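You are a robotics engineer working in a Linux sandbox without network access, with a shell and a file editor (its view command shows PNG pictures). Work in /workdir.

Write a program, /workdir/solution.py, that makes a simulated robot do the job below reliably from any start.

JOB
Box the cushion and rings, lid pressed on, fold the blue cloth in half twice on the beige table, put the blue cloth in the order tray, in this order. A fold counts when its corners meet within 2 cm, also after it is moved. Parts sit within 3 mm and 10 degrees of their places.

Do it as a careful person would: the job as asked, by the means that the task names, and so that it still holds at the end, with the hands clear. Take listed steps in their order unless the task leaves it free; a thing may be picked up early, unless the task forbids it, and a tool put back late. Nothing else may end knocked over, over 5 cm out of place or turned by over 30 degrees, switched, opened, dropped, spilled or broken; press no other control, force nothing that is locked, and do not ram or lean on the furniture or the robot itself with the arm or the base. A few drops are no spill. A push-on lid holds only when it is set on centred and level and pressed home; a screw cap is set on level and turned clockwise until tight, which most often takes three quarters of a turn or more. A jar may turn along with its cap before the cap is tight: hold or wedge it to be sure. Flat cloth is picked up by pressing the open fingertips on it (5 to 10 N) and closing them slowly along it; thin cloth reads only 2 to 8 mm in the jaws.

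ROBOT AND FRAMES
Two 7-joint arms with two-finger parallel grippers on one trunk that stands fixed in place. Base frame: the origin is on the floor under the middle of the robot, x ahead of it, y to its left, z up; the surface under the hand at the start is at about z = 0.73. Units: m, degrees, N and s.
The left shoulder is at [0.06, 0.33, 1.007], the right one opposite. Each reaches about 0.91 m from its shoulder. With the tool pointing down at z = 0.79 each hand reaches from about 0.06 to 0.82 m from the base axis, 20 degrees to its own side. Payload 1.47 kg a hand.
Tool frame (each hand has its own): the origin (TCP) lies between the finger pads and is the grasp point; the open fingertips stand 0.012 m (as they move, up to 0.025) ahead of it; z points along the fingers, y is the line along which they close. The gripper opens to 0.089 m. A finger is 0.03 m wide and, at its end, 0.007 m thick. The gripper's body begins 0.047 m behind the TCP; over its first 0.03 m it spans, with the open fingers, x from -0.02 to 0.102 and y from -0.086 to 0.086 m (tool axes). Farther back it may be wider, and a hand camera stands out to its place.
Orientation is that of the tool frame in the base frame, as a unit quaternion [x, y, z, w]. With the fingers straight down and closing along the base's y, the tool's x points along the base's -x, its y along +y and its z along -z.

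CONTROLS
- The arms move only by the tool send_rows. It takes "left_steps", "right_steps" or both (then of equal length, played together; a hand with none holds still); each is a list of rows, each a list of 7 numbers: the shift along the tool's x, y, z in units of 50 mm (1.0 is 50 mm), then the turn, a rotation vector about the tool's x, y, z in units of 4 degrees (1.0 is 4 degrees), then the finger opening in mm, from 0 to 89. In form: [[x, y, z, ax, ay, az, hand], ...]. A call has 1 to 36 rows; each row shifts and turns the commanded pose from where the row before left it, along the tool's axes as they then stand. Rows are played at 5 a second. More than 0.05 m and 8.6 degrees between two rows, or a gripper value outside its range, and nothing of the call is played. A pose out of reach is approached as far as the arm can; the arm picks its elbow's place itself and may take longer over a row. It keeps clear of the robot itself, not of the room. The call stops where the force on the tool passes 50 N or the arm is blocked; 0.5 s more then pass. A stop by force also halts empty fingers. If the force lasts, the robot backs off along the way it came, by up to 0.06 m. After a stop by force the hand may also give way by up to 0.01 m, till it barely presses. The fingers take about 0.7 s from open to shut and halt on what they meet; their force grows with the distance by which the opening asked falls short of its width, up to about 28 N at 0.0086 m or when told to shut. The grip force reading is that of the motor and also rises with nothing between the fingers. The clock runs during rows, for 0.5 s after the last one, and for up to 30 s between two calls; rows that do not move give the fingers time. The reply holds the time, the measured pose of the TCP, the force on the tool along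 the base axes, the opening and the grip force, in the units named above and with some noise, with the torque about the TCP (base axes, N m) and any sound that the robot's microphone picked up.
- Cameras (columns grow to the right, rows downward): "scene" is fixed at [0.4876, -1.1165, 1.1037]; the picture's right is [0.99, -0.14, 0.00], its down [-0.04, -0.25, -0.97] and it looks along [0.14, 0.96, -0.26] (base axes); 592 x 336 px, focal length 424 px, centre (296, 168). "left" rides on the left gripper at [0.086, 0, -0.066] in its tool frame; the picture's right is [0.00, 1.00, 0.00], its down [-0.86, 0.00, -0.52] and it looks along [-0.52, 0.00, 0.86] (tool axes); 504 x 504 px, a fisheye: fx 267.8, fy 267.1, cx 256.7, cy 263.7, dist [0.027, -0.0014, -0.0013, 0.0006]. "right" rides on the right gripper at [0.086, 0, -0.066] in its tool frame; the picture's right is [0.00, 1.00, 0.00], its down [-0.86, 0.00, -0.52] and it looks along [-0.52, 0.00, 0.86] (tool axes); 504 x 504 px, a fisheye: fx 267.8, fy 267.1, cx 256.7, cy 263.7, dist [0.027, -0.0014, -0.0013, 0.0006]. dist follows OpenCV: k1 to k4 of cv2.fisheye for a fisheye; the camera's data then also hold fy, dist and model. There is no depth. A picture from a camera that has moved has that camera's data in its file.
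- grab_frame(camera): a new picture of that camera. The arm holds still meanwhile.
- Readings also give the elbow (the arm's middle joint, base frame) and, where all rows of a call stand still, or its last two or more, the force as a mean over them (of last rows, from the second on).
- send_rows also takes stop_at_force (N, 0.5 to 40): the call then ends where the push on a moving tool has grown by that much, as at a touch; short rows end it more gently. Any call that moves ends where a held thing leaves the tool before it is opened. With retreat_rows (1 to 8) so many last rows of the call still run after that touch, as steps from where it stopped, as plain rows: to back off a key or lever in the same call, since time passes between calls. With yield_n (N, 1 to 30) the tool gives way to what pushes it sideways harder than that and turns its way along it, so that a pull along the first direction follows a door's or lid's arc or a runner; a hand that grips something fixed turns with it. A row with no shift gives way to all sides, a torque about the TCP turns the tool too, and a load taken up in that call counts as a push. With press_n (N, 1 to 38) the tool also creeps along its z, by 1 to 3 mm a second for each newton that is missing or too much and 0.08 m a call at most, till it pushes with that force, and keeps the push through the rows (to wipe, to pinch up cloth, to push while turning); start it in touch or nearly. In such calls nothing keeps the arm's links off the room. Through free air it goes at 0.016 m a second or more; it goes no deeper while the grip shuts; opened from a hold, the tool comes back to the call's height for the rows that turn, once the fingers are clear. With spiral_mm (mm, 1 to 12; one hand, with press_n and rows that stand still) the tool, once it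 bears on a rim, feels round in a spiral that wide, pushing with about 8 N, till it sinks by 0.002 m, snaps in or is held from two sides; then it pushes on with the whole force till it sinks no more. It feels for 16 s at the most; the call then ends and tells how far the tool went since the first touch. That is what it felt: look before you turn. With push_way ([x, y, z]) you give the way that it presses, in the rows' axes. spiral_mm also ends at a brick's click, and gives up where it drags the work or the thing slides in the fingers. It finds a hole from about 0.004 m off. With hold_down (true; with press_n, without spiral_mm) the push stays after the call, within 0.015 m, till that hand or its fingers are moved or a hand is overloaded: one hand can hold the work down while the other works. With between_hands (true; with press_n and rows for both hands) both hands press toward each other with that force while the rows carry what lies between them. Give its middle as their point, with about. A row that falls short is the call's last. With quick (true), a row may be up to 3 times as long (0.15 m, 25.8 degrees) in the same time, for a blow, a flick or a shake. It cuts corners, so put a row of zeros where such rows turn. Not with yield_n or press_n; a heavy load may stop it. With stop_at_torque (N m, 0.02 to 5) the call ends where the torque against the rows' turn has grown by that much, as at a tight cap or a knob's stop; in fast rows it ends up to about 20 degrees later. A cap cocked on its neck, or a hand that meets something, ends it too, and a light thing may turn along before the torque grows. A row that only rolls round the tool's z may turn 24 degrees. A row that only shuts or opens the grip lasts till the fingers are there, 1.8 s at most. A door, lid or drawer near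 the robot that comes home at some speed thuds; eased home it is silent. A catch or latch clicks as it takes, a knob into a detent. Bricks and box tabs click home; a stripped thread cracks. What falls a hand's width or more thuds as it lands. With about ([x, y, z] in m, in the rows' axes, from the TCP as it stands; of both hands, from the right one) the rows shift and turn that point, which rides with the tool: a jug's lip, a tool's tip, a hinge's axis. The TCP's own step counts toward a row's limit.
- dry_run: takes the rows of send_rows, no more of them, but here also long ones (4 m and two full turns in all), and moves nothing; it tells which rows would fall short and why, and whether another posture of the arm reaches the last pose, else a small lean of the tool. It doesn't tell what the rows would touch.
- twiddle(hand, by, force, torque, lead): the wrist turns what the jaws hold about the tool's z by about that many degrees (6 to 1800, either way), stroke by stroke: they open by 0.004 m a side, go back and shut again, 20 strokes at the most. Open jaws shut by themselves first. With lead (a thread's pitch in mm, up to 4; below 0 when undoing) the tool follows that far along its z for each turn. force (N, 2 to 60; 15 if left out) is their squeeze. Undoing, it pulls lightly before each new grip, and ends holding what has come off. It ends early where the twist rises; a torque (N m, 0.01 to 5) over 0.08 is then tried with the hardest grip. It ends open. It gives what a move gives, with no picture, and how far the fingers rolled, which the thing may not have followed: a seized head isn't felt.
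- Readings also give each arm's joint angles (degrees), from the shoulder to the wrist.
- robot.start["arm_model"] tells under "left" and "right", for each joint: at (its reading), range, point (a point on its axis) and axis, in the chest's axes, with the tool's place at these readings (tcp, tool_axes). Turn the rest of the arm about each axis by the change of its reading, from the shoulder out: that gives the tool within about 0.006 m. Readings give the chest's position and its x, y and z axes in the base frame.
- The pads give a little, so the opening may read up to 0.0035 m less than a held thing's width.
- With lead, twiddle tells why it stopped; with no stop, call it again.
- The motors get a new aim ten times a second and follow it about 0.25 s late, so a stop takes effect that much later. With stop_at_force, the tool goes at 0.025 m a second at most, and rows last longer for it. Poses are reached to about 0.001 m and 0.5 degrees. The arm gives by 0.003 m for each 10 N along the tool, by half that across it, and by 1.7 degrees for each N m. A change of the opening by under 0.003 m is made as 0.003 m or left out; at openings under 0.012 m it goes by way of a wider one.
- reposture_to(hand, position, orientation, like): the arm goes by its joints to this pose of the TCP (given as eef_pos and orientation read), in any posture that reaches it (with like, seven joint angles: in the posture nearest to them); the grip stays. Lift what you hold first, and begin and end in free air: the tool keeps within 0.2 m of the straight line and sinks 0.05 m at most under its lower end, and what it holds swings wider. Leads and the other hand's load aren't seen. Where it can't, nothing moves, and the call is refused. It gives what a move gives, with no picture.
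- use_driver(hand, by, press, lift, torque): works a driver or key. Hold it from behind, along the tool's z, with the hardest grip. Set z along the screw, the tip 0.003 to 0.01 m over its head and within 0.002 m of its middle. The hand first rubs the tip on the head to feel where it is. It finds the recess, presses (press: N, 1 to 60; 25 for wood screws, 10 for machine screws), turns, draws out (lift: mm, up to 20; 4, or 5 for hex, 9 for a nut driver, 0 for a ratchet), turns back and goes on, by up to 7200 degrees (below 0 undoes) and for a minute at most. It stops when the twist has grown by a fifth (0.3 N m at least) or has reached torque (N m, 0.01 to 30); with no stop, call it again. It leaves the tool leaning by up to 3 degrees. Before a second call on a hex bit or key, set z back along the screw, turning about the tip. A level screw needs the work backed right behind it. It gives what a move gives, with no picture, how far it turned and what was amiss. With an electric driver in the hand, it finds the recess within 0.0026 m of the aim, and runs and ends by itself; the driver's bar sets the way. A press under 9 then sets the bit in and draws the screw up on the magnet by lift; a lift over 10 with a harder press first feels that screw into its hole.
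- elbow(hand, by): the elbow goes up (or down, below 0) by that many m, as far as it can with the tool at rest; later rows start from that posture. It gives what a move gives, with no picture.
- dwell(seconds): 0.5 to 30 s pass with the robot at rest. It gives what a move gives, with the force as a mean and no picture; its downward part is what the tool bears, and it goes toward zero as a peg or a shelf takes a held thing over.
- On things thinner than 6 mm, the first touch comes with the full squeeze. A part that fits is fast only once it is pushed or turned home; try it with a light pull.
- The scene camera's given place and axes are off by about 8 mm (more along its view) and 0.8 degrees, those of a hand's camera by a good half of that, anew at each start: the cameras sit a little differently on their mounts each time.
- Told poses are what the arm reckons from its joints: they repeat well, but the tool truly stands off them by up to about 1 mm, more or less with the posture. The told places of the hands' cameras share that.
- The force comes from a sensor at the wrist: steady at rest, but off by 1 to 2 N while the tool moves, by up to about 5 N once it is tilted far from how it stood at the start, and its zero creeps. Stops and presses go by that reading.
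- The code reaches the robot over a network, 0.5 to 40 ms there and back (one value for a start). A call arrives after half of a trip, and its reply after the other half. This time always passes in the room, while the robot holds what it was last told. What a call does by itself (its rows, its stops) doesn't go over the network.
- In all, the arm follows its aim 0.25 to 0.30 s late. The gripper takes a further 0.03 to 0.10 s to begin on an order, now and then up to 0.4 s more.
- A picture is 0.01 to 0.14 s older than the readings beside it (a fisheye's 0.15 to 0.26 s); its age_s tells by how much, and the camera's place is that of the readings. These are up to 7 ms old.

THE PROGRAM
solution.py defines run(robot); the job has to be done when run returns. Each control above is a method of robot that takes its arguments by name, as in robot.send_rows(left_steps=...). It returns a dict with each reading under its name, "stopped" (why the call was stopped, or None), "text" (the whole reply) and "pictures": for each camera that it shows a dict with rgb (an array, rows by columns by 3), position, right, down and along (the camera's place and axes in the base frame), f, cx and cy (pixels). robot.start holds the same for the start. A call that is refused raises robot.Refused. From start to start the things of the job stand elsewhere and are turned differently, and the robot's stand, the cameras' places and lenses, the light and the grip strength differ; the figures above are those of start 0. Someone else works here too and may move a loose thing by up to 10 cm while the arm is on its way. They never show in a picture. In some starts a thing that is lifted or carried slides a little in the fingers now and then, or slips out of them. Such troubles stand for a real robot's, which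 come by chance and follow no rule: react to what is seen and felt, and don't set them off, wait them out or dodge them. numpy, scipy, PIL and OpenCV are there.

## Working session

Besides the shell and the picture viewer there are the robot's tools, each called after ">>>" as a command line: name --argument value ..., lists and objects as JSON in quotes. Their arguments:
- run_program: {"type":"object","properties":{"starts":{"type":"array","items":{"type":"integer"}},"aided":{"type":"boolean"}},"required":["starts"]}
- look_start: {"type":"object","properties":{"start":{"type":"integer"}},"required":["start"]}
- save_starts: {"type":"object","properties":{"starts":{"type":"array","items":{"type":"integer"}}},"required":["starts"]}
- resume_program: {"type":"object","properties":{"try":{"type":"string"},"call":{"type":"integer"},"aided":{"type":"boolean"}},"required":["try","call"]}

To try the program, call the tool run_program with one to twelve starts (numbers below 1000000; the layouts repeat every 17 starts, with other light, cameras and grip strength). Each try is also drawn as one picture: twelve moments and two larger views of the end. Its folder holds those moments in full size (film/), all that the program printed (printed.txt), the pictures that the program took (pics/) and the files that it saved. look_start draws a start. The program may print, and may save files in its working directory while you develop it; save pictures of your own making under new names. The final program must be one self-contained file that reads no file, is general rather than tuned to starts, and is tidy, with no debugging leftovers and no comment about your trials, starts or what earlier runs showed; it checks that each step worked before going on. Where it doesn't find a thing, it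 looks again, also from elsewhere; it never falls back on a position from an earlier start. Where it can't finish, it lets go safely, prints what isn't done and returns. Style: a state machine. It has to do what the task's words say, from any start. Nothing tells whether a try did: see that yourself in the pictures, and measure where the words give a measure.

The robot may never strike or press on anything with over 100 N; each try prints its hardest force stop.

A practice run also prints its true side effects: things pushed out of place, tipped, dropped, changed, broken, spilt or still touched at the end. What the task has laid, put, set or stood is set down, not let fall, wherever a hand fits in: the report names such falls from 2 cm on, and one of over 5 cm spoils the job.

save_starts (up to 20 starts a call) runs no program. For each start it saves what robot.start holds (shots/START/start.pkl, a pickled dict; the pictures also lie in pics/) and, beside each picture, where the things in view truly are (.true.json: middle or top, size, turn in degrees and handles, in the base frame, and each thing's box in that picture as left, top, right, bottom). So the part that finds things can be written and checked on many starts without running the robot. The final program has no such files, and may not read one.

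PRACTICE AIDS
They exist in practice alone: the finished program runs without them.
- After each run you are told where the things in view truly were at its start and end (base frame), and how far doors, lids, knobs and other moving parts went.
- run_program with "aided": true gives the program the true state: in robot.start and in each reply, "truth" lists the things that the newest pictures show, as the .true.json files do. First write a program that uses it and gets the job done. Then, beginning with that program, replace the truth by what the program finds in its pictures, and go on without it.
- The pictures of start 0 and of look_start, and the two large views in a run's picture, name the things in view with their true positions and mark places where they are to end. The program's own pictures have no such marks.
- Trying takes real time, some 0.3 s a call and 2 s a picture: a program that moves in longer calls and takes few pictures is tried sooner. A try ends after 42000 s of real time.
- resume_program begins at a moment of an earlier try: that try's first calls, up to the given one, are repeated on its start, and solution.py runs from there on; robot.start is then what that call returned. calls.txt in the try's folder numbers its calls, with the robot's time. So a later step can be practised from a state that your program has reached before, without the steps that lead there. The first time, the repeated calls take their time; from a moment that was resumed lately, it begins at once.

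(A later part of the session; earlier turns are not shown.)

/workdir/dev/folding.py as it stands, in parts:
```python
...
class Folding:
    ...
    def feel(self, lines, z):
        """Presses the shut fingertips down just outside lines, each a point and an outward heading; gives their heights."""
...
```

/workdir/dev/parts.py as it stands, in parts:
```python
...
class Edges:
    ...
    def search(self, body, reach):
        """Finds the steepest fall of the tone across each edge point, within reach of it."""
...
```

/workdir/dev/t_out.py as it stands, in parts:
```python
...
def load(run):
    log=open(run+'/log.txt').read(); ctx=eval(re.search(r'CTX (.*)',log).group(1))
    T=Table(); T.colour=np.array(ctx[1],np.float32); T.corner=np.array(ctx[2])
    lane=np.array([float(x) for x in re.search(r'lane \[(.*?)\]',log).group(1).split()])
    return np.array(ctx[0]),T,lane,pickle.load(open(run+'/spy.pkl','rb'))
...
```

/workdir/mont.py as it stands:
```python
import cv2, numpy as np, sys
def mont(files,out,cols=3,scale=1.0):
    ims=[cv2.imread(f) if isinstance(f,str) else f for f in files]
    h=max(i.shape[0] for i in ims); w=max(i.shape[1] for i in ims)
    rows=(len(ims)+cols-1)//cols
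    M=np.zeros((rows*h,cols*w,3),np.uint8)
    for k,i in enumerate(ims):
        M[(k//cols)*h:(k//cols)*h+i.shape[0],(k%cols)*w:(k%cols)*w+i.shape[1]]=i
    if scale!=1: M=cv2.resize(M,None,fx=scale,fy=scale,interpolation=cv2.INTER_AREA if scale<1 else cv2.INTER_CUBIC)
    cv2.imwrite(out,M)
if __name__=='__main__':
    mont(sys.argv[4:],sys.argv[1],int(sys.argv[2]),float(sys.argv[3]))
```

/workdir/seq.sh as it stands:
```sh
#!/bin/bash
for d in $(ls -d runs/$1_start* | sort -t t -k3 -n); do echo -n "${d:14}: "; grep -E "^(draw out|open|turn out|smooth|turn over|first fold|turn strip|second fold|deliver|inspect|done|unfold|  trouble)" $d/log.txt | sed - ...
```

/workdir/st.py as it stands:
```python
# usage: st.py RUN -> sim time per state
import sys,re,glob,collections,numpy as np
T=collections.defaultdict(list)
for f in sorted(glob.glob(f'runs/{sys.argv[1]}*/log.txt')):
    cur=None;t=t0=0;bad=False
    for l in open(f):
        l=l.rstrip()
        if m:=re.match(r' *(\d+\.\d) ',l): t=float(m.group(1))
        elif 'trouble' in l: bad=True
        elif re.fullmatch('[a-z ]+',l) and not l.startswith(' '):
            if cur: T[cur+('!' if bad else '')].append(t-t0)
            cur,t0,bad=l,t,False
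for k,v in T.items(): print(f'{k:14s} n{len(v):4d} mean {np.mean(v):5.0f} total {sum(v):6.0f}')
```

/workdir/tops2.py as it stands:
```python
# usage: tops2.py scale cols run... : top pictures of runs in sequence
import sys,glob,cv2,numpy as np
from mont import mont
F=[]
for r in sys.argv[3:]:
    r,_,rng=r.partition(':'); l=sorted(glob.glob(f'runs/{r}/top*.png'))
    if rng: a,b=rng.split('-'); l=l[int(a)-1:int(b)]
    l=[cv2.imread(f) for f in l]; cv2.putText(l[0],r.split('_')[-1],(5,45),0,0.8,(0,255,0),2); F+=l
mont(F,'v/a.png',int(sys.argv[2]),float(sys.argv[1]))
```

>>> run_program --starts '[106,107,108,109,110,111,112,113,114,115,116,117]' --aided true

```text
start 106: the program ran to its end; ended at 2453 s after 1343 calls; force stops 0; side effects: none; picture: runs/129_start106/film.png
truly, at the start (base frame, m): ring box middle [0.303, -0.178, 0.744], turned -107.0 degrees; ring cushion middle [0.372, -0.375, 0.742], turned -14.0 degrees; copper ring middle [0.448, -0.226, 0.75], turned 115.0 degrees; copper ring middle [0.416, -0.264, 0.75], turned -111.0 degrees; copper ring middle [0.483, -0.142, 0.75], turned 137.0 degrees; ring box lid middle [0.623, -0.088, 0.745], turned -115.0 degrees; blue cloth middle [0.454, 0.107, 0.745], its own corners [[0.505, 0.022, 0.731], [0.441, 0.1, 0.731], [0.36, 0.228, 0.731], [0.521, 0.087, 0.731]], 26% lying open; beige table top [0.646, 0.152, 0.73], turned 90.0 degrees; order tray top [0.432, 0.491, 0.734], turned -107.0 degrees; grey work board middle [0.416, -0.198, 0.737], turned -90.0 degrees
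truly, at the end (base frame, m): ring box middle [0.632, -0.259, 0.738], turned -177.0 degrees; ring box lid middle [0.632, -0.259, 0.762], turned -177.0 degrees; blue cloth middle [0.448, 0.185, 0.739], its own corners [[0.56, 0.065, 0.752], [0.393, 0.215, 0.731], [0.385, 0.224, 0.731], [0.571, 0.077, 0.748]], 34% lying open; beige table top [0.646, 0.152, 0.73], turned 90.0 degrees; order tray top [0.432, 0.491, 0.734], turned -106.0 degrees; grey work board middle [0.416, -0.198, 0.737], turned -90.0 degrees; order tray middle [0.432, 0.491, 0.744], turned -106.0 degrees

start 107: the program ran to its end; ended at 2392 s after 1245 calls; force stops 0; side effects: none; picture: runs/129_start107/film.png
truly, at the start (base frame, m): ring box middle [0.472, -0.085, 0.747], turned -116.0 degrees; ring cushion middle [0.619, -0.094, 0.749], turned -25.0 degrees; copper ring middle [0.498, -0.162, 0.75], turned 151.0 degrees; copper ring middle [0.407, -0.055, 0.75], turned 154.0 degrees; copper ring middle [0.343, -0.206, 0.741], turned -109.0 degrees; ring box lid middle [0.588, -0.328, 0.751], turned -54.0 degrees; blue cloth middle [0.486, 0.169, 0.746], its own corners [[0.537, 0.081, 0.731], [0.478, 0.174, 0.731], [0.423, 0.294, 0.731], [0.552, 0.193, 0.731]], 25% lying open; beige table top [0.696, 0.152, 0.73], turned 90.0 degrees; order tray top [0.535, 0.469, 0.734], turned -86.0 degrees; grey work board middle [0.492, -0.183, 0.737], turned -97.0 degrees; order tray middle [0.535, 0.469, 0.744], turned -86.0 degrees
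truly, at the end (base frame, m): ring box middle [0.688, -0.24, 0.738], turned 178.0 degrees; ring box lid middle [0.688, -0.24, 0.762], turned -2.0 degrees; blue cloth middle [0.528, 0.139, 0.733], its own corners [[0.378, 0.3, 0.736], [0.373, -0.008, 0.742], [0.68, -0.019, 0.736], [0.649, 0.254, 0.737]], 95% lying open; beige table top [0.696, 0.152, 0.73], turned 90.0 degrees; order tray top [0.535, 0.469, 0.734], turned -86.0 degrees; grey work board middle [0.491, -0.184, 0.737], turned -96.0 degrees; order tray middle [0.535, 0.469, 0.744], turned -86.0 degrees

start 108: the program ran to its end; ended at 2467 s after 1362 calls; force stops 0; side effects: none; picture: runs/129_start108/film.png
truly, at the start (base frame, m): ring box middle [0.279, -0.35, 0.746], turned -136.0 degrees; ring cushion middle [0.51, -0.154, 0.747], turned 5.0 degrees; copper ring middle [0.422, -0.285, 0.75], turned 96.0 degrees; copper ring middle [0.625, -0.269, 0.741], turned 15.0 degrees; copper ring middle [0.642, -0.191, 0.741], turned 126.0 degrees; ring box lid middle [0.486, -0.357, 0.752], turned 169.0 degrees; blue cloth middle [0.421, 0.054, 0.745], its own corners [[0.494, -0.011, 0.731], [0.436, 0.084, 0.731], [0.286, 0.116, 0.739], [0.498, 0.039, 0.731]], 27% lying open; beige table top [0.646, 0.102, 0.73], turned 90.0 degrees; order tray top [0.442, 0.418, 0.734], turned -122.0 degrees; grey work board middle [0.379, -0.242, 0.737], turned -85.0 degrees; order tray middle [0.442, 0.418, 0.744], turned -122.0 degrees
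truly, at the end (base frame, m): ring box middle [0.641, -0.325, 0.738], turned 180.0 degrees; ring box lid middle [0.641, -0.325, 0.762], turned 180.0 degrees; blue cloth middle [0.398, 0.055, 0.734], its own corners [[0.314, 0.205, 0.742], [0.341, 0.203, 0.731], [0.335, -0.101, 0.731], [0.336, -0.092, 0.734]], 49% lying open; beige table top [0.646, 0.102, 0.73], turned 90.0 degrees; order tray top [0.442, 0.418, 0.734], turned -122.0 degrees; order tray middle [0.442, 0.418, 0.744], turned -122.0 degrees; grey work board middle [0.379, -0.242, 0.737], turned -85.0 degrees

start 109: the program ran to its end; ended at 2127 s after 1117 calls; force stops 0; side effects: none; picture: runs/129_start109/film.png
truly, at the start (base frame, m): ring box middle [0.479, -0.032, 0.738], turned 5.0 degrees; ring cushion middle [0.529, -0.285, 0.747], turned -161.0 degrees; copper ring middle [0.385, -0.2, 0.75], turned -110.0 degrees; copper ring middle [0.526, -0.119, 0.741], turned -130.0 degrees; copper ring middle [0.311, -0.215, 0.75], turned 80.0 degrees; ring box lid middle [0.51, -0.215, 0.751], turned 177.0 degrees; blue cloth middle [0.483, 0.214, 0.746], its own corners [[0.531, 0.117, 0.731], [0.491, 0.215, 0.731], [0.406, 0.354, 0.731], [0.553, 0.213, 0.731]], 26% lying open; beige table top [0.646, 0.152, 0.73], turned 90.0 degrees; order tray top [0.441, 0.492, 0.734], turned -105.0 degrees; grey work board middle [0.38, -0.213, 0.737], turned -84.0 degrees; order tray middle [0.441, 0.492, 0.744], turned -105.0 degrees
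truly, at the end (base frame, m): ring box middle [0.693, -0.244, 0.738], turned 2.0 degrees; ring box lid middle [0.693, -0.244, 0.762], turned -178.0 degrees; blue cloth middle [0.537, 0.141, 0.737], its own corners [[0.673, -0.007, 0.739], [0.667, 0.249, 0.74], [0.455, 0.31, 0.735], [0.387, 0.032, 0.74]], 71% lying open; beige table top [0.646, 0.152, 0.73], turned 90.0 degrees; order tray top [0.441, 0.492, 0.734], turned -105.0 degrees; grey work board middle [0.38, -0.214, 0.737], turned -85.0 degrees; order tray middle [0.441, 0.492, 0.744], turned -105.0 degrees

start 110: the program ran to its end; ended at 2153 s after 1138 calls; force stops 0; side effects: none; picture: runs/129_start110/film.png
truly, at the start (base frame, m): ring box middle [0.622, -0.084, 0.744], turned 16.0 degrees; ring cushion middle [0.443, -0.346, 0.742], turned 151.0 degrees; copper ring middle [0.515, -0.189, 0.75], turned 81.0 degrees; copper ring middle [0.401, -0.079, 0.75], turned -85.0 degrees; copper ring middle [0.511, -0.086, 0.75], turned 179.0 degrees; ring box lid middle [0.64, -0.166, 0.751], turned 18.0 degrees; blue cloth middle [0.474, 0.145, 0.747], its own corners [[0.54, 0.068, 0.732], [0.479, 0.16, 0.731], [0.395, 0.243, 0.731], [0.532, 0.136, 0.731]], 26% lying open; beige table top [0.696, 0.152, 0.73], turned 90.0 degrees; order tray top [0.529, 0.445, 0.734], turned -113.0 degrees; grey work board middle [0.503, -0.155, 0.737], turned -86.0 degrees; order tray middle [0.529, 0.445, 0.744], turned -113.0 degrees
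truly, at the end (base frame, m): ring box middle [0.717, -0.262, 0.738], turned 0.0 degrees; ring box lid middle [0.717, -0.262, 0.762], turned 0.0 degrees; blue cloth middle [0.453, 0.076, 0.738], its own corners [[0.518, 0.011, 0.735], [0.385, 0.245, 0.741], [0.597, 0.095, 0.731], [0.495, -0.06, 0.758]], 48% lying open; beige table top [0.696, 0.152, 0.73], turned 90.0 degrees; order tray top [0.53, 0.445, 0.734], turned -112.0 degrees; order tray middle [0.53, 0.445, 0.744], turned -112.0 degrees; grey work board middle [0.499, -0.165, 0.737], turned -82.0 degrees

start 111: the program ran to its end; ended at 2148 s after 1173 calls; force stops 0; side effects: none; picture: runs/129_start111/film.png
truly, at the start (base frame, m): ring box middle [0.37, -0.125, 0.743], turned -34.0 degrees; ring cushion middle [0.507, -0.208, 0.749], turned 31.0 degrees; copper ring middle [0.39, -0.277, 0.75], turned -79.0 degrees; copper ring middle [0.272, -0.443, 0.741], turned 156.0 degrees; copper ring middle [0.25, -0.158, 0.741], turned 149.0 degrees; ring box lid middle [0.414, -0.421, 0.752], turned 138.0 degrees; blue cloth middle [0.407, 0.118, 0.747], its own corners [[0.449, 0.022, 0.731], [0.418, 0.127, 0.731], [0.361, 0.23, 0.731], [0.488, 0.106, 0.731]], 26% lying open; beige table top [0.596, 0.052, 0.73], turned 90.0 degrees; order tray top [0.37, 0.396, 0.734], turned -93.0 degrees; grey work board middle [0.383, -0.283, 0.737], turned -96.0 degrees; order tray middle [0.37, 0.396, 0.744], turned -93.0 degrees
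truly, at the end (base frame, m): ring box middle [0.582, -0.364, 0.738], turned -7.0 degrees; ring box lid middle [0.582, -0.364, 0.762], turned 173.0 degrees; blue cloth middle [0.368, 0.397, 0.745], its own corners [[0.447, 0.317, 0.744], [0.433, 0.328, 0.753], [0.432, 0.323, 0.753], [0.444, 0.331, 0.739]], 23% lying open; beige table top [0.596, 0.052, 0.73], turned 90.0 degrees; order tray top [0.37, 0.396, 0.734], turned -93.0 degrees; grey work board middle [0.381, -0.292, 0.737], turned -94.0 degrees; order tray middle [0.37, 0.396, 0.744], turned -93.0 degrees

start 112: the program ran to its end; ended at 2160 s after 1197 calls; force stops 0; side effects: none; picture: runs/129_start112/film.png
truly, at the start (base frame, m): ring box middle [0.318, -0.051, 0.744], turned 85.0 degrees; ring cushion middle [0.414, -0.12, 0.751], turned 57.0 degrees; copper ring middle [0.338, -0.242, 0.75], turned -15.0 degrees; copper ring middle [0.256, -0.358, 0.741], turned 74.0 degrees; copper ring middle [0.516, -0.136, 0.741], turned 127.0 degrees; ring box lid middle [0.455, -0.275, 0.754], turned 4.0 degrees; blue cloth middle [0.398, 0.106, 0.747], its own corners [[0.469, 0.035, 0.731], [0.389, 0.109, 0.731], [0.284, 0.161, 0.731], [0.457, 0.086, 0.732]], 24% lying open; beige table top [0.596, 0.152, 0.73], turned 90.0 degrees; order tray top [0.383, 0.49, 0.734], turned -94.0 degrees; grey work board middle [0.361, -0.2, 0.737], turned -93.0 degrees; order tray middle [0.383, 0.49, 0.744], turned -94.0 degrees
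truly, at the end (base frame, m): ring box middle [0.611, -0.271, 0.738], turned -2.0 degrees; ring box lid middle [0.611, -0.271, 0.762], turned -2.0 degrees; blue cloth middle [0.459, 0.183, 0.739], its own corners [[0.524, 0.112, 0.743], [0.336, 0.323, 0.733], [0.482, 0.158, 0.734], [0.61, 0.093, 0.738]], 47% lying open; beige table top [0.596, 0.152, 0.73], turned 90.0 degrees; order tray top [0.383, 0.49, 0.734], turned -94.0 degrees; grey work board middle [0.361, -0.205, 0.737], turned -93.0 degrees; order tray middle [0.383, 0.49, 0.744], turned -94.0 degrees

start 113: the program ran to its end; ended at 2208 s after 1271 calls; force stops 0; side effects: none; picture: runs/129_start113/film.png
truly, at the start (base frame, m): ring box middle [0.493, 0.011, 0.738], turned 90.0 degrees; ring cushion middle [0.314, -0.353, 0.748], turned -90.0 degrees; copper ring middle [0.429, -0.248, 0.75], turned -112.0 degrees; copper ring middle [0.591, -0.12, 0.741], turned 145.0 degrees; copper ring middle [0.471, -0.173, 0.75], turned 156.0 degrees; ring box lid middle [0.306, -0.172, 0.752], turned 80.0 degrees; blue cloth middle [0.404, 0.126, 0.746], its own corners [[0.448, 0.034, 0.731], [0.415, 0.13, 0.731], [0.313, 0.252, 0.731], [0.457, 0.09, 0.731]], 27% lying open; beige table top [0.646, 0.102, 0.73], turned 90.0 degrees; order tray top [0.433, 0.381, 0.734], turned -98.0 degrees; grey work board middle [0.419, -0.211, 0.737], turned -87.0 degrees; order tray middle [0.433, 0.381, 0.744], turned -98.0 degrees
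truly, at the end (base frame, m): ring box middle [0.624, -0.276, 0.738], turned -3.0 degrees; ring box lid middle [0.624, -0.276, 0.762], turned -4.0 degrees; blue cloth middle [0.411, 0.38, 0.746], its own corners [[0.446, 0.283, 0.75], [0.466, 0.299, 0.741], [0.449, 0.275, 0.74], [0.447, 0.286, 0.745]], 23% lying open; beige table top [0.646, 0.102, 0.73], turned 90.0 degrees; order tray top [0.433, 0.381, 0.734], turned -99.0 degrees; order tray middle [0.433, 0.381, 0.744], turned -99.0 degrees; grey work board middle [0.416, -0.247, 0.737], turned -82.0 degrees

start 114: the program ran to its end; ended at 2149 s after 1142 calls; force stops 0; side effects: none; picture: runs/129_start114/film.png
truly, at the start (base frame, m): ring box middle [0.282, -0.201, 0.744], turned 179.0 degrees; ring cushion middle [0.475, -0.249, 0.75], turned -68.0 degrees; copper ring middle [0.342, -0.323, 0.75], turned -178.0 degrees; copper ring middle [0.523, -0.325, 0.741], turned 141.0 degrees; copper ring middle [0.348, -0.51, 0.741], turned -36.0 degrees; ring box lid middle [0.534, -0.466, 0.745], turned 21.0 degrees; blue cloth middle [0.409, 0.02, 0.748], its own corners [[0.445, -0.073, 0.731], [0.412, 0.028, 0.731], [0.361, 0.14, 0.731], [0.505, 0.013, 0.731]], 27% lying open; beige table top [0.596, 0.002, 0.73], turned 90.0 degrees; order tray top [0.418, 0.262, 0.734], turned -116.0 degrees; grey work board middle [0.362, -0.336, 0.737], turned -93.0 degrees; order tray middle [0.418, 0.262, 0.744], turned -116.0 degrees
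truly, at the end (base frame, m): ring box middle [0.641, -0.353, 0.738], turned -180.0 degrees; ring box lid middle [0.641, -0.353, 0.762], turned 0.0 degrees; blue cloth middle [0.472, -0.039, 0.738], its own corners [[0.282, 0.04, 0.734], [0.439, -0.059, 0.733], [0.526, -0.125, 0.731], [0.473, -0.169, 0.731]], 42% lying open; beige table top [0.596, 0.002, 0.73], turned 90.0 degrees; order tray top [0.418, 0.262, 0.734], turned -116.0 degrees; grey work board middle [0.359, -0.343, 0.737], turned -93.0 degrees; order tray middle [0.418, 0.262, 0.744], turned -116.0 degrees

start 115: the program ran to its end; ended at 2342 s after 1315 calls; force stops 0; side effects: none; picture: runs/129_start115/film.png
truly, at the start (base frame, m): ring box middle [0.554, -0.224, 0.738], turned 30.0 degrees; ring cushion middle [0.348, 0.099, 0.742], turned -22.0 degrees; copper ring middle [0.335, -0.171, 0.75], turned -167.0 degrees; copper ring middle [0.355, -0.265, 0.75], turned 149.0 degrees; copper ring middle [0.434, -0.266, 0.75], turned -52.0 degrees; ring box lid middle [0.266, -0.253, 0.753], turned -94.0 degrees; blue cloth middle [0.4, 0.226, 0.745], its own corners [[0.44, 0.129, 0.731], [0.41, 0.233, 0.731], [0.346, 0.345, 0.731], [0.478, 0.197, 0.731]], 29% lying open; beige table top [0.596, 0.202, 0.73], turned 90.0 degrees; order tray top [0.414, 0.532, 0.734], turned -112.0 degrees; grey work board middle [0.356, -0.163, 0.737], turned -89.0 degrees; order tray middle [0.414, 0.532, 0.744], turned -112.0 degrees
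truly, at the end (base frame, m): ring box middle [0.566, -0.106, 0.738], turned 1.0 degrees; ring box lid middle [0.566, -0.106, 0.762], turned -179.0 degrees; blue cloth middle [0.375, 0.13, 0.734], its own corners [[0.316, -0.029, 0.74], [0.294, 0.279, 0.743], [0.288, 0.268, 0.739], [0.321, -0.028, 0.744]], 48% lying open; beige table top [0.596, 0.202, 0.73], turned 90.0 degrees; order tray top [0.414, 0.532, 0.734], turned -112.0 degrees; grey work board middle [0.353, -0.168, 0.737], turned -88.0 degrees; order tray middle [0.414, 0.532, 0.744], turned -112.0 degrees

start 116: the program ran to its end; ended at 2087 s after 1032 calls; force stops 1, the hardest at 59 N; side effects: none; picture: runs/129_start116/film.png
truly, at the start (base frame, m): ring box middle [0.43, 0.023, 0.738], turned -92.0 degrees; ring cushion middle [0.624, -0.26, 0.742], turned -126.0 degrees; copper ring middle [0.419, -0.231, 0.75], turned 83.0 degrees; copper ring middle [0.426, -0.147, 0.75], turned -30.0 degrees; copper ring middle [0.278, -0.159, 0.741], turned 119.0 degrees; ring box lid middle [0.501, -0.113, 0.754], turned 41.0 degrees; blue cloth middle [0.441, 0.179, 0.747], its own corners [[0.476, 0.059, 0.737], [0.443, 0.174, 0.731], [0.326, 0.285, 0.731], [0.511, 0.195, 0.731]], 31% lying open; beige table top [0.646, 0.152, 0.73], turned 90.0 degrees; order tray top [0.432, 0.451, 0.734], turned -100.0 degrees; grey work board middle [0.416, -0.198, 0.737], turned -90.0 degrees; order tray middle [0.432, 0.451, 0.744], turned -100.0 degrees
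truly, at the end (base frame, m): ring box middle [0.616, -0.13, 0.738], turned -178.0 degrees; ring box lid middle [0.616, -0.13, 0.762], turned 2.0 degrees; blue cloth middle [0.46, 0.164, 0.733], its own corners [[0.601, 0.322, 0.745], [0.617, 0.03, 0.736], [0.322, 0.0, 0.74], [0.32, 0.29, 0.743]], 94% lying open; beige table top [0.646, 0.152, 0.73], turned 90.0 degrees; order tray top [0.432, 0.451, 0.734], turned -100.0 degrees; order tray middle [0.432, 0.451, 0.744], turned -100.0 degrees; grey work board middle [0.416, -0.208, 0.737], turned -89.0 degrees

start 117: the program ran to its end; ended at 2137 s after 1065 calls; force stops 0; side effects: none; picture: runs/129_start117/film.png
truly, at the start (base frame, m): ring box middle [0.54, -0.356, 0.738], turned -178.0 degrees; ring cushion middle [0.288, -0.325, 0.746], turned -102.0 degrees; copper ring middle [0.413, -0.207, 0.75], turned 57.0 degrees; copper ring middle [0.578, -0.075, 0.741], turned 122.0 degrees; copper ring middle [0.365, -0.051, 0.741], turned -95.0 degrees; ring box lid middle [0.528, -0.251, 0.753], turned 39.0 degrees; blue cloth middle [0.393, 0.121, 0.748], its own corners [[0.435, 0.026, 0.731], [0.397, 0.132, 0.731], [0.299, 0.236, 0.731], [0.427, 0.113, 0.731]], 25% lying open; beige table top [0.646, 0.152, 0.73], turned 90.0 degrees; order tray top [0.435, 0.5, 0.734], turned -90.0 degrees; grey work board middle [0.416, -0.198, 0.737], turned -90.0 degrees
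truly, at the end (base frame, m): ring box middle [0.668, -0.275, 0.738], turned -180.0 degrees; ring box lid middle [0.668, -0.275, 0.762], turned 0.0 degrees; blue cloth middle [0.541, 0.114, 0.735], its own corners [[0.674, 0.268, 0.749], [0.675, 0.014, 0.739], [0.394, -0.045, 0.736], [0.43, 0.239, 0.739]], 75% lying open; beige table top [0.646, 0.152, 0.73], turned 90.0 degrees; order tray top [0.435, 0.5, 0.734], turned -90.0 degrees; grey work board middle [0.415, -0.2, 0.737], turned -89.0 degrees; order tray middle [0.435, 0.5, 0.744], turned -90.0 degrees
```

```bash
cd /workdir; ./seq.sh 129 | cut -c1-330; grep -h trouble runs/129*/log.txt | cut -c1-90 | sed 's/[0-9]\+/N/g' | sort | uniq -c | sort -rn
```

```text
106: ! ! ! D o o F1 t F2 DL i ! D o D o D o D o D o o s O F1 ! D o o s T s F1 t F2 DL i ! D o D o D o D o D o D o D o D o ! 
107: D o o ! o O F1 t F2 D o D o D o o s F1 ! D o D o D o D o D o D o D o D o o O ! O s T ! s T s F1 ! D o D o o s T ! 
108: D o o F1 t F2 DL i ! D o D o D o D o D o o s F1 ! D o D o D o D o D o D o D o o s T s F1 ! T s T F1 ! D o o s F1 ! F1 ! T s F1 ! 
109: ! D o o O ! O s T F1 D o D o D o D o D o o o o D ! D o D o o s T F1 t F2 DL i ! D o D o D o o O ! D o D o D o o ! 
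110: D o o s F1 t F2 DL i ! D o D o D o o s F1 t F2 DL i ! D o D o D o o D o D o D o D o D o o D o D o D o D o o ! 
111: ! D o o s T F1 t F2 DL i ! D o D o D o D o D o D o D o D o o ! o D o D o o D o o o O s T F1 t F2 DL i done 
112: D o o ! o ! o D o D o o s T F1 t F2 DL i ! D o D o o ! o ! o D o o s T F1 t F2 ! F2 DL i ! D o D o D o o O ! D o D o ! 
113: D o o O ! O ! O s F1 t F2 DL i ! D o D o D o D o D o o s F1 t F2 DL i ! D o D o D o D o o s T F1 t F2 DL i done 
114: D o D o D o D o D o o o o D ! D ! D o D o D o D o D ! D o D o D o o s T s F1 t F2 DL i ! D o o F1 ! D o o D o D o o D o ! 
115: ! ! D o o O F1 t F2 DL i ! D o D o D ! D o o O s F1 t F2 DL i ! D o D o D o o O O s F1 D o D o D o o s T F1 ! 
116: D o D o D o o o ! o D o D o D o D o D ! D o D o D o D o D o D o D o D o o D ! O ! D o D o o D o D o D o D o D o D o D ! D o o s T s ! 
117: D o o s T F1 ! D o D o D o D o D o D o D o D o D o D o D o D o ! o o o D o D o D o D o D o D o D o D o D o D o D o D o D o D o O ! O ! O ! O ! D o o ! 
     17   trouble: the cloth is not between the fingers
     14   trouble: AGAIN
     10   trouble: time cap
      7   trouble: BAD STRIP
      5   trouble: stopped in row N (right hand): the held thing left the tool; the commanded pos
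      4   trouble: the right hand cannot reach its place
      2   trouble: stopped in row N (left hand): the held thing left the tool; the commanded pose 
      2   trouble: stopped in row N (left hand): the held thing left the tool; the commanded pose
      2   trouble: a layer stayed behind
      2   trouble: a hand cannot reach its place
      2   trouble: a corner of the cloth does not show clearly
      1   trouble: the lid is no longer in its place
      1   trouble: the cushion is not seated
      1   trouble: stopped in row N (right hand): the held thing left the tool; the commanded pose
```

```bash
cd /workdir && for f in runs/129*/log.txt; do grep -E "first_ ironed|STRIP" $f | sed -E 's/^ *[0-9.]+ +first_ ironed +/| /; s/ slid.*//; s/ +STRIPEND/END/; s/ +STRIP /| /; s/  trouble: BAD STRIP//; s/, /,/g; s/[][]//g' | tr '\n' ' ' | sed -E "s/END [^|]*/\n/g" | sed "s/^/${f:14:3} /"; done | cut -c1-150
```

```text
106 | 10,1,13 6,5,16 | 8,2,13 -3,9,10 | 8,1,12 -3,9,8 | 8,2,13 -3,9,9 
106 | -5,2,2 15,-9,-8 | -5,3,1 15,-12,-7 | -2,5,3 16,-14,-6 | -3,4,3 15,-12,-8 
106 | -4,1,17 15,2,-2 | -3,-1,16 16,4,-2 | -3,0,12 12,4,-1 | -3,-1,12 8,3,3 
107 | 11,-9,12 -2,-11,15 | 10,-11,9 -2,-8,13 | 9,-11,7 -3,-8,12 | 7,-10,10 -3,-8,11 
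107 | 19,3,12 12,0,-11 | 21,5,14 4,1,0 | 34,12,9 3,1,0 | 31,9,14 3,1,0 
107 | 26,33,3 -4,0,6 | 27,33,0 -5,2,7 | 24,37,4 -4,3,8 | 21,30,0 -3,3,9 
108 | 10,0,11 -5,-3,16 | 6,-1,8 -9,0,16 | 6,-2,6 -12,-1,13 
108 | 15,4,3 -12,21,23 | 16,5,2 -16,24,16 | 17,6,2 -17,25,15 | 15,4,7 -14,25,16 
108 | 289,15,-1 294,-2,-14 | 15,18,22 -1,10,4 | 19,6,19 -3,4,8 | 25,6,11 -1,3,6 | 22,3,13 -1,4,6 
108 | 3,14,4 -25,2,14 | 1,9,3 -27,2,11 109 | -24,15,4 65,-5,-1 | -4,14,31 70,-6,-2 | -11,-12,7 5,-6,1 | -10,-15,6 5,-5,1 | -10,-15,6 4,-4,1 
110 | 13,7,17 -1,-1,10 | 8,5,15 -3,4,9 | 7,3,13 -4,5,5 
110 | 4,-2,6 0,-7,2 | 5,-2,5 -6,-3,0 | 4,-2,5 -9,-15,0 
111 | 3,1,0 2,-1,6 | 2,1,1 1,-1,5 | 1,0,1 2,-1,5 
111 | 9,10,2 3,-17,-11 | 6,1,2 7,-14,-11 | 5,1,2 9,-11,-9 | 5,1,2 9,-9,-10 
112 | -3,2,2 25,-1,13 | -2,-1,2 16,-2,10 | 0,-1,1 14,-4,6 | 0,-1,2 11,-4,12 
112 | -2,-2,11 13,-10,14 | -3,1,10 14,-2,14 | -2,0,7 17,-11,7 | -2,0,8 17,-5,3 
113 | -14,2,-12 5,1,13 | -11,8,-7 4,11,12 | -11,9,-5 4,9,12 
113 | 6,4,0 -5,-5,9 | 5,1,1 -7,-3,7 | 6,1,1 -6,-2,4 
113 | 1,-4,8 5,-12,16 | 2,-6,6 3,-8,13 | 3,-7,4 4,-8,11 
114 | 15,8,-6 -1,-5,5 | 8,-5,-4 -4,-6,3 | 4,-7,0 -4,-5,4 
114 | 5,5,18 -15,-2,3 | -1,-7,15 -17,-4,3 | 2,-3,10 -20,-4,3 
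115 | 3,-2,2 1,-13,0 | 4,-4,2 -1,-7,1 | 5,-6,2 -1,-4,4 
115 | 13,1,13 13,-15,-5 | 12,6,14 3,-16,0 | 10,6,14 2,-13,-3 | 12,8,19 1,-14,-3 
115 | 23,1,2 7,1,5 | 21,-17,5 -8,-15,6 | 1,9,3 -1,-3,0 | 5,1,4 -6,-11,-4 117 | -16,11,-4 21,-4,12 | -17,10,-3 14,-2,12 | -16,10,-3 22,-11,7 | -18,9,-3
```

```bash
cd /workdir && grep -h END runs/129*/log.txt | grep -v STRIP | tr '\n' ' '; ls -l --time-style=full-iso runs/129_start106/log.txt runs/129_start117/film.png | cut -c25-; for f in runs/129*/log.txt; do grep -E "STRIPEND|second ironed|delive (before|final|felt)" $f | sed -E 's/^ *[0-9.]+ +//; s/ slid [-0-9,]+//; s/ +STRIPEND/@/; s/, /,/g; s/[][]//g; s/second ironed .* XY/F2/; s/delive before +/| /; s/delive final +/| /; s/delive felt .* XY/| felt/; s/ 3D /\//; s/XY /=/' | tr '\n' ' ' | tr '@' '\n' | grep F2 | sed "s/^/${f:14:3}/"; done | cut -c1-170
```

```text
END 6136 END 6125 END 6059 END 6185 END 6059 END 5979 END 6086 END 5485 END 6137 END 6040 END 6050 END 6131    16183 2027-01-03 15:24:23.461890379 +0000 runs/129_start106/log.txt
 1148451 1970-01-01 00:00:00.000000000 +0000 runs/129_start117/film.png
106 8,1,13 -2,9,9 F2 15/23 F2 14/21 | -9,-4,1 -6,0,3 5,-8,14 =15/20 | -5,2,3 -2,17,4 16,-2,13 =26/28 | felt 27/29 
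106 -3,-1,12 9,4,4 F2 11/24 F2 12/23 | -2,5,1 -6,-3,10 4,-4,17 =11/19 | 2,6,3 1,1,10 17,0,19 =17/26 | felt 16/20 
107 5,-10,10 -3,-8,11 F2 29/31 F2 30/32 
108 6,-2,6 -12,-1,13 F2 18/25 F2 20/24 | -1,-15,6 -2,-9,5 10,-18,11 =21/23 | -3,-7,7 -1,0,9 19,-12,16 =24/28 | felt 24/25 
109 -10,-15,6 4,-4,1 F2 28/35 F2 28/35 | 4,0,2 -2,-6,10 27,-13,14 =30/33 | 5,4,2 0,3,7 28,-2,18 =29/33 
110 7,3,13 -4,5,5 F2 35/37 F2 35/37 | -7,-3,2 -1,-12,6 23,-21,14 =35/37 | -3,6,2 6,2,7 25,-4,9 =30/31 | felt 30/31 
110 4,-2,5 -9,-15,0 F2 27/33 F2 28/33 | 15,-12,0 3,-14,10 13,-24,14 =27/31 | 15,-10,7 10,-6,14 22,-11,10 =24/26 | felt 24/26 
111 1,0,1 2,-1,5 F2 16/20 F2 13/17 | 1,0,2 6,-2,9 12,-6,9 =13/16 | 5,2,0 13,-1,7 26,-5,5 =27/27 
111 5,1,2 10,-7,-6 F2 17/31 F2 16/30 | -10,-13,5 3,-19,16 0,-16,13 =19/25 | -10,-4,4 -4,13,20 -9,9,17 =18/24 | felt 18/20 
112 0,-1,2 9,-4,12 F2 17/22 F2 15/20 | 3,4,1 4,2,10 15,2,8 =15/17 | 6,5,1 10,3,5 28,-7,4 =29/29 
112 -2,0,8 16,-2,2 F2 309/309 F2 15/19 F2 16/17 | 11,14,1 3,7,12 11,4,12 =18/18 | 12,17,0 7,14,7 17,9,7 =21/21 
113 -11,9,-5 4,9,12 F2 25/25 F2 27/27 | -9,0,1 -12,-7,5 14,10,4 =31/31 | -5,1,1 -12,-1,2 16,14,1 =32/32 | felt 37/37 
113 6,1,1 -6,-2,4 F2 15/21 F2 16/21 | 3,-8,1 0,-2,13 15,-6,12 =16/20 | 1,-6,3 4,7,13 17,-2,11 =17/21 
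113 3,-7,4 4,-8,11 F2 17/19 F2 18/19 | 7,0,6 1,-2,13 15,-19,5 =24/25 | 10,5,4 7,5,10 26,-11,1 =29/29 
114 4,-7,0 -4,-5,4 F2 33/36 F2 33/34 | 5,-5,2 4,-18,7 23,-23,7 =33/33 | -7,-1,1 -5,-8,4 12,-14,4 =23/23 | felt 23/23 
115 5,-6,2 -1,-4,4 F2 18/22 F2 21/23 | 3,-1,1 -21,-1,6 -15,-13,8 =24/25 | 6,2,2 -13,2,12 1,-7,13 =19/21 | felt 21/22 
115 12,9,18 0,-14,-3 F2 19/25 F2 18/22 | -16,2,2 -4,-12,14 -15,-2,-1 =18/22 | -13,-5,2 4,-5,17 -13,3,10 =19/23 | felt 18/19 
```

```bash
cd /workdir && cat > fe.py <<'EOF'
import pickle,glob,sys,numpy as np,collections
T=collections.defaultdict(list)
for f in sorted(sum((glob.glob(f'runs/{n}_*/feel.pkl') for n in sys.argv[1:]),[])):
    for e in pickle.load(open(f,'rb')):
        D=e['D']*1000
        for t,z in zip(e['ts'],e['z']):
            if t<=0: continue
            if e['d']==0:
                import itertools
                def n(m): return max([k for k in range(1,len(D)+1) for s in itertools.combinations(range(len(D)),k) if D[list(s)].max(0).sum()/2**.5<t+m],default=0)
            else:
                def n(m): return int((D[:,int(e['d']>0)]<t+m).sum())
            if n(-3)==n(1.5): T[e['tag'],n(0)].append(z*1000)
for k in sorted(T): print(k,len(T[k]),np.round(np.percentile(T[k],[0,5,25,50,75,95,100]),1))
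EOF
python3 fe.py 129; python3 st.py 129
```

```text
('square', 1) 1 [1. 1. 1. 1. 1. 1. 1.]
('square', 2) 5 [2.2 2.3 2.5 2.8 2.8 3.  3.1]
('square', 3) 19 [1.1 2.7 3.2 3.5 3.8 4.7 4.7]
('square', 4) 45 [1.7 2.3 4.3 4.5 4.6 5.2 5.8]
('strip', 0) 1 [1.9 1.9 1.9 1.9 1.9 1.9 1.9]
('strip', 1) 34 [1.1 1.3 1.5 1.8 2.4 2.6 3.2]
('strip', 2) 133 [2.  2.2 2.4 2.5 2.6 3.  3.6]
('tray', 2) 4 [1.7 1.9 2.8 3.6 4.1 4.4 4.5]
('tray', 3) 18 [2.7 2.9 3.2 3.5 3.7 4.1 4.2]
('tray', 4) 27 [4.  4.1 4.4 4.6 4.8 5.1 5.2]
survey         n  12 mean     9 total    111
set box        n  12 mean    17 total    203
calibrate      n  12 mean    20 total    242
cushion        n  12 mean    33 total    396
ring           n  48 mean    22 total   1043
ring!          n   1 mean    18 total     18
lid!           n   4 mean    12 total     46
lid            n  12 mean    29 total    352
press          n  12 mean     0 total      0
lane           n  12 mean     8 total     97
size up        n 348 mean    23 total   7906
draw out       n 185 mean    19 total   3550
open           n 237 mean    23 total   5536
first fold     n  28 mean    68 total   1898
turn strip     n  17 mean    40 total    680
second fold    n  17 mean    77 total   1307
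deliver        n  16 mean    84 total   1340
inspect!       n  14 mean    33 total    465
smooth         n  33 mean     0 total      0
turn out       n  10 mean    22 total    222
size up!       n   7 mean     6 total     42
turn over      n  18 mean    14 total    257
open!          n   8 mean    35 total    282
turn out!      n  11 mean    14 total    159
turn over!     n   1 mean    36 total     36
first fold!    n   3 mean    15 total     44
cushion!       n   2 mean    19 total     39
draw out!      n   8 mean    18 total    146
inspect        n   2 mean    26 total     52
second fold!   n   1 mean    47 total     47
```

```bash
cd /workdir && cat > opt.py <<'EOF'
import re,glob,sys,numpy as np,itertools
B=[];Fi=[]
for f in sorted(sum((glob.glob(f'runs/{n}_*/log.txt') for n in sys.argv[1:]),[])):
    b=None
    for l in open(f):
        if m:=re.search(r'delive (before|final) +(\S+ \S+ \S+)',l):
            P=np.array([[0,0,0]]+[list(map(int,q.split(','))) for q in m.group(2).split()],float)
            if m.group(1)=='before': b=P
            elif b is not None: B.append(b);Fi.append(P);b=None
B,Fi=np.array(B),np.array(Fi); np.set_printoptions(precision=1,suppress=True,linewidth=150)
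for n,X in (('before',B),('final',Fi),('shift',Fi-B)): print(n,X.mean(0)[1:].ravel(),'sd',X.std(0)[1:].ravel())
def spread(X,d=2): return np.linalg.norm((X[:,:,None]-X[:,None])[...,:d],axis=3).max((1,2))
R=[]
for ds,de,dy,dn in itertools.product(range(-4,13,2),range(-14,7,2),range(-6,9,2),range(-6,7,2)):
    S=np.array([[0,0,0],[-ds,dn,0],[de,dy+dn,0],[de-ds,dy,0]]); a,b=spread(B+S),spread(Fi+S); R.append((np.minimum(np.maximum(a-2,b),26).mean(),ds,de,dy,dn,np.sort(a).round(),np.sort(b).round(),np.sort(spread(Fi+S,3)).round()))
R.sort(key=lambda r:r[0])
for r in R[:3]: print(*r,sep=' ')
EOF
python3 opt.py 129; python3 tops2.py 0.37 8 129_start117:8-47
```

```text
before [-0.1 -2.2  2.1 -1.9 -6.1  9.3  9.8 -9.8 10.1] sd [ 8.   7.1  1.8  6.7  7.1  3.6 11.6  9.9  4.5]
final [ 1.   1.1  2.6  1.6  2.9  9.2 15.5 -2.6  9.9] sd [ 7.8  6.4  2.   7.3  6.8  4.8 12.   7.9  5.7]
shift [ 1.1  3.3  0.5  3.4  9.  -0.1  5.7  7.2 -0.2] sd [4.  3.8 2.1 4.9 7.2 3.4 7.6 7.1 4.6]
18.967639032184348 10 -12 4 -6 [ 9. 11. 14. 16. 17. 19. 19. 20. 21. 22. 22. 24. 28. 28. 37. 38.] [ 9. 10. 11. 13. 14. 16. 17. 17. 18. 18. 20. 21. 25. 28. 34. 36.] [11. 11. 16. 16. 17. 18. 20. 20. 20. 20. 21. 21. 28. 28. 37. 38.]
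18.972635078272987 10 -10 4 -6 [ 8. 11. 12. 16. 16. 17. 19. 21. 21. 21. 22. 24. 28. 28. 35. 36.] [ 9. 11. 12. 13. 13. 17. 17. 18. 18. 18. 18. 19. 23. 28. 32. 34.] [12. 13. 15. 16. 18. 18. 19. 20. 20. 20. 20. 21. 26. 28. 35. 36.]
19.011051895782238 8 -12 4 -6 [ 8.  9. 12. 15. 16. 19. 20. 20. 21. 21. 22. 23. 26. 29. 35. 36.] [ 9. 11. 11. 13. 15. 16. 17. 17. 17. 20. 20. 21. 25. 29. 32. 34.] [11. 11. 15. 17. 17. 18. 19. 20. 20. 20. 21. 23. 28. 29. 35. 36.]
```

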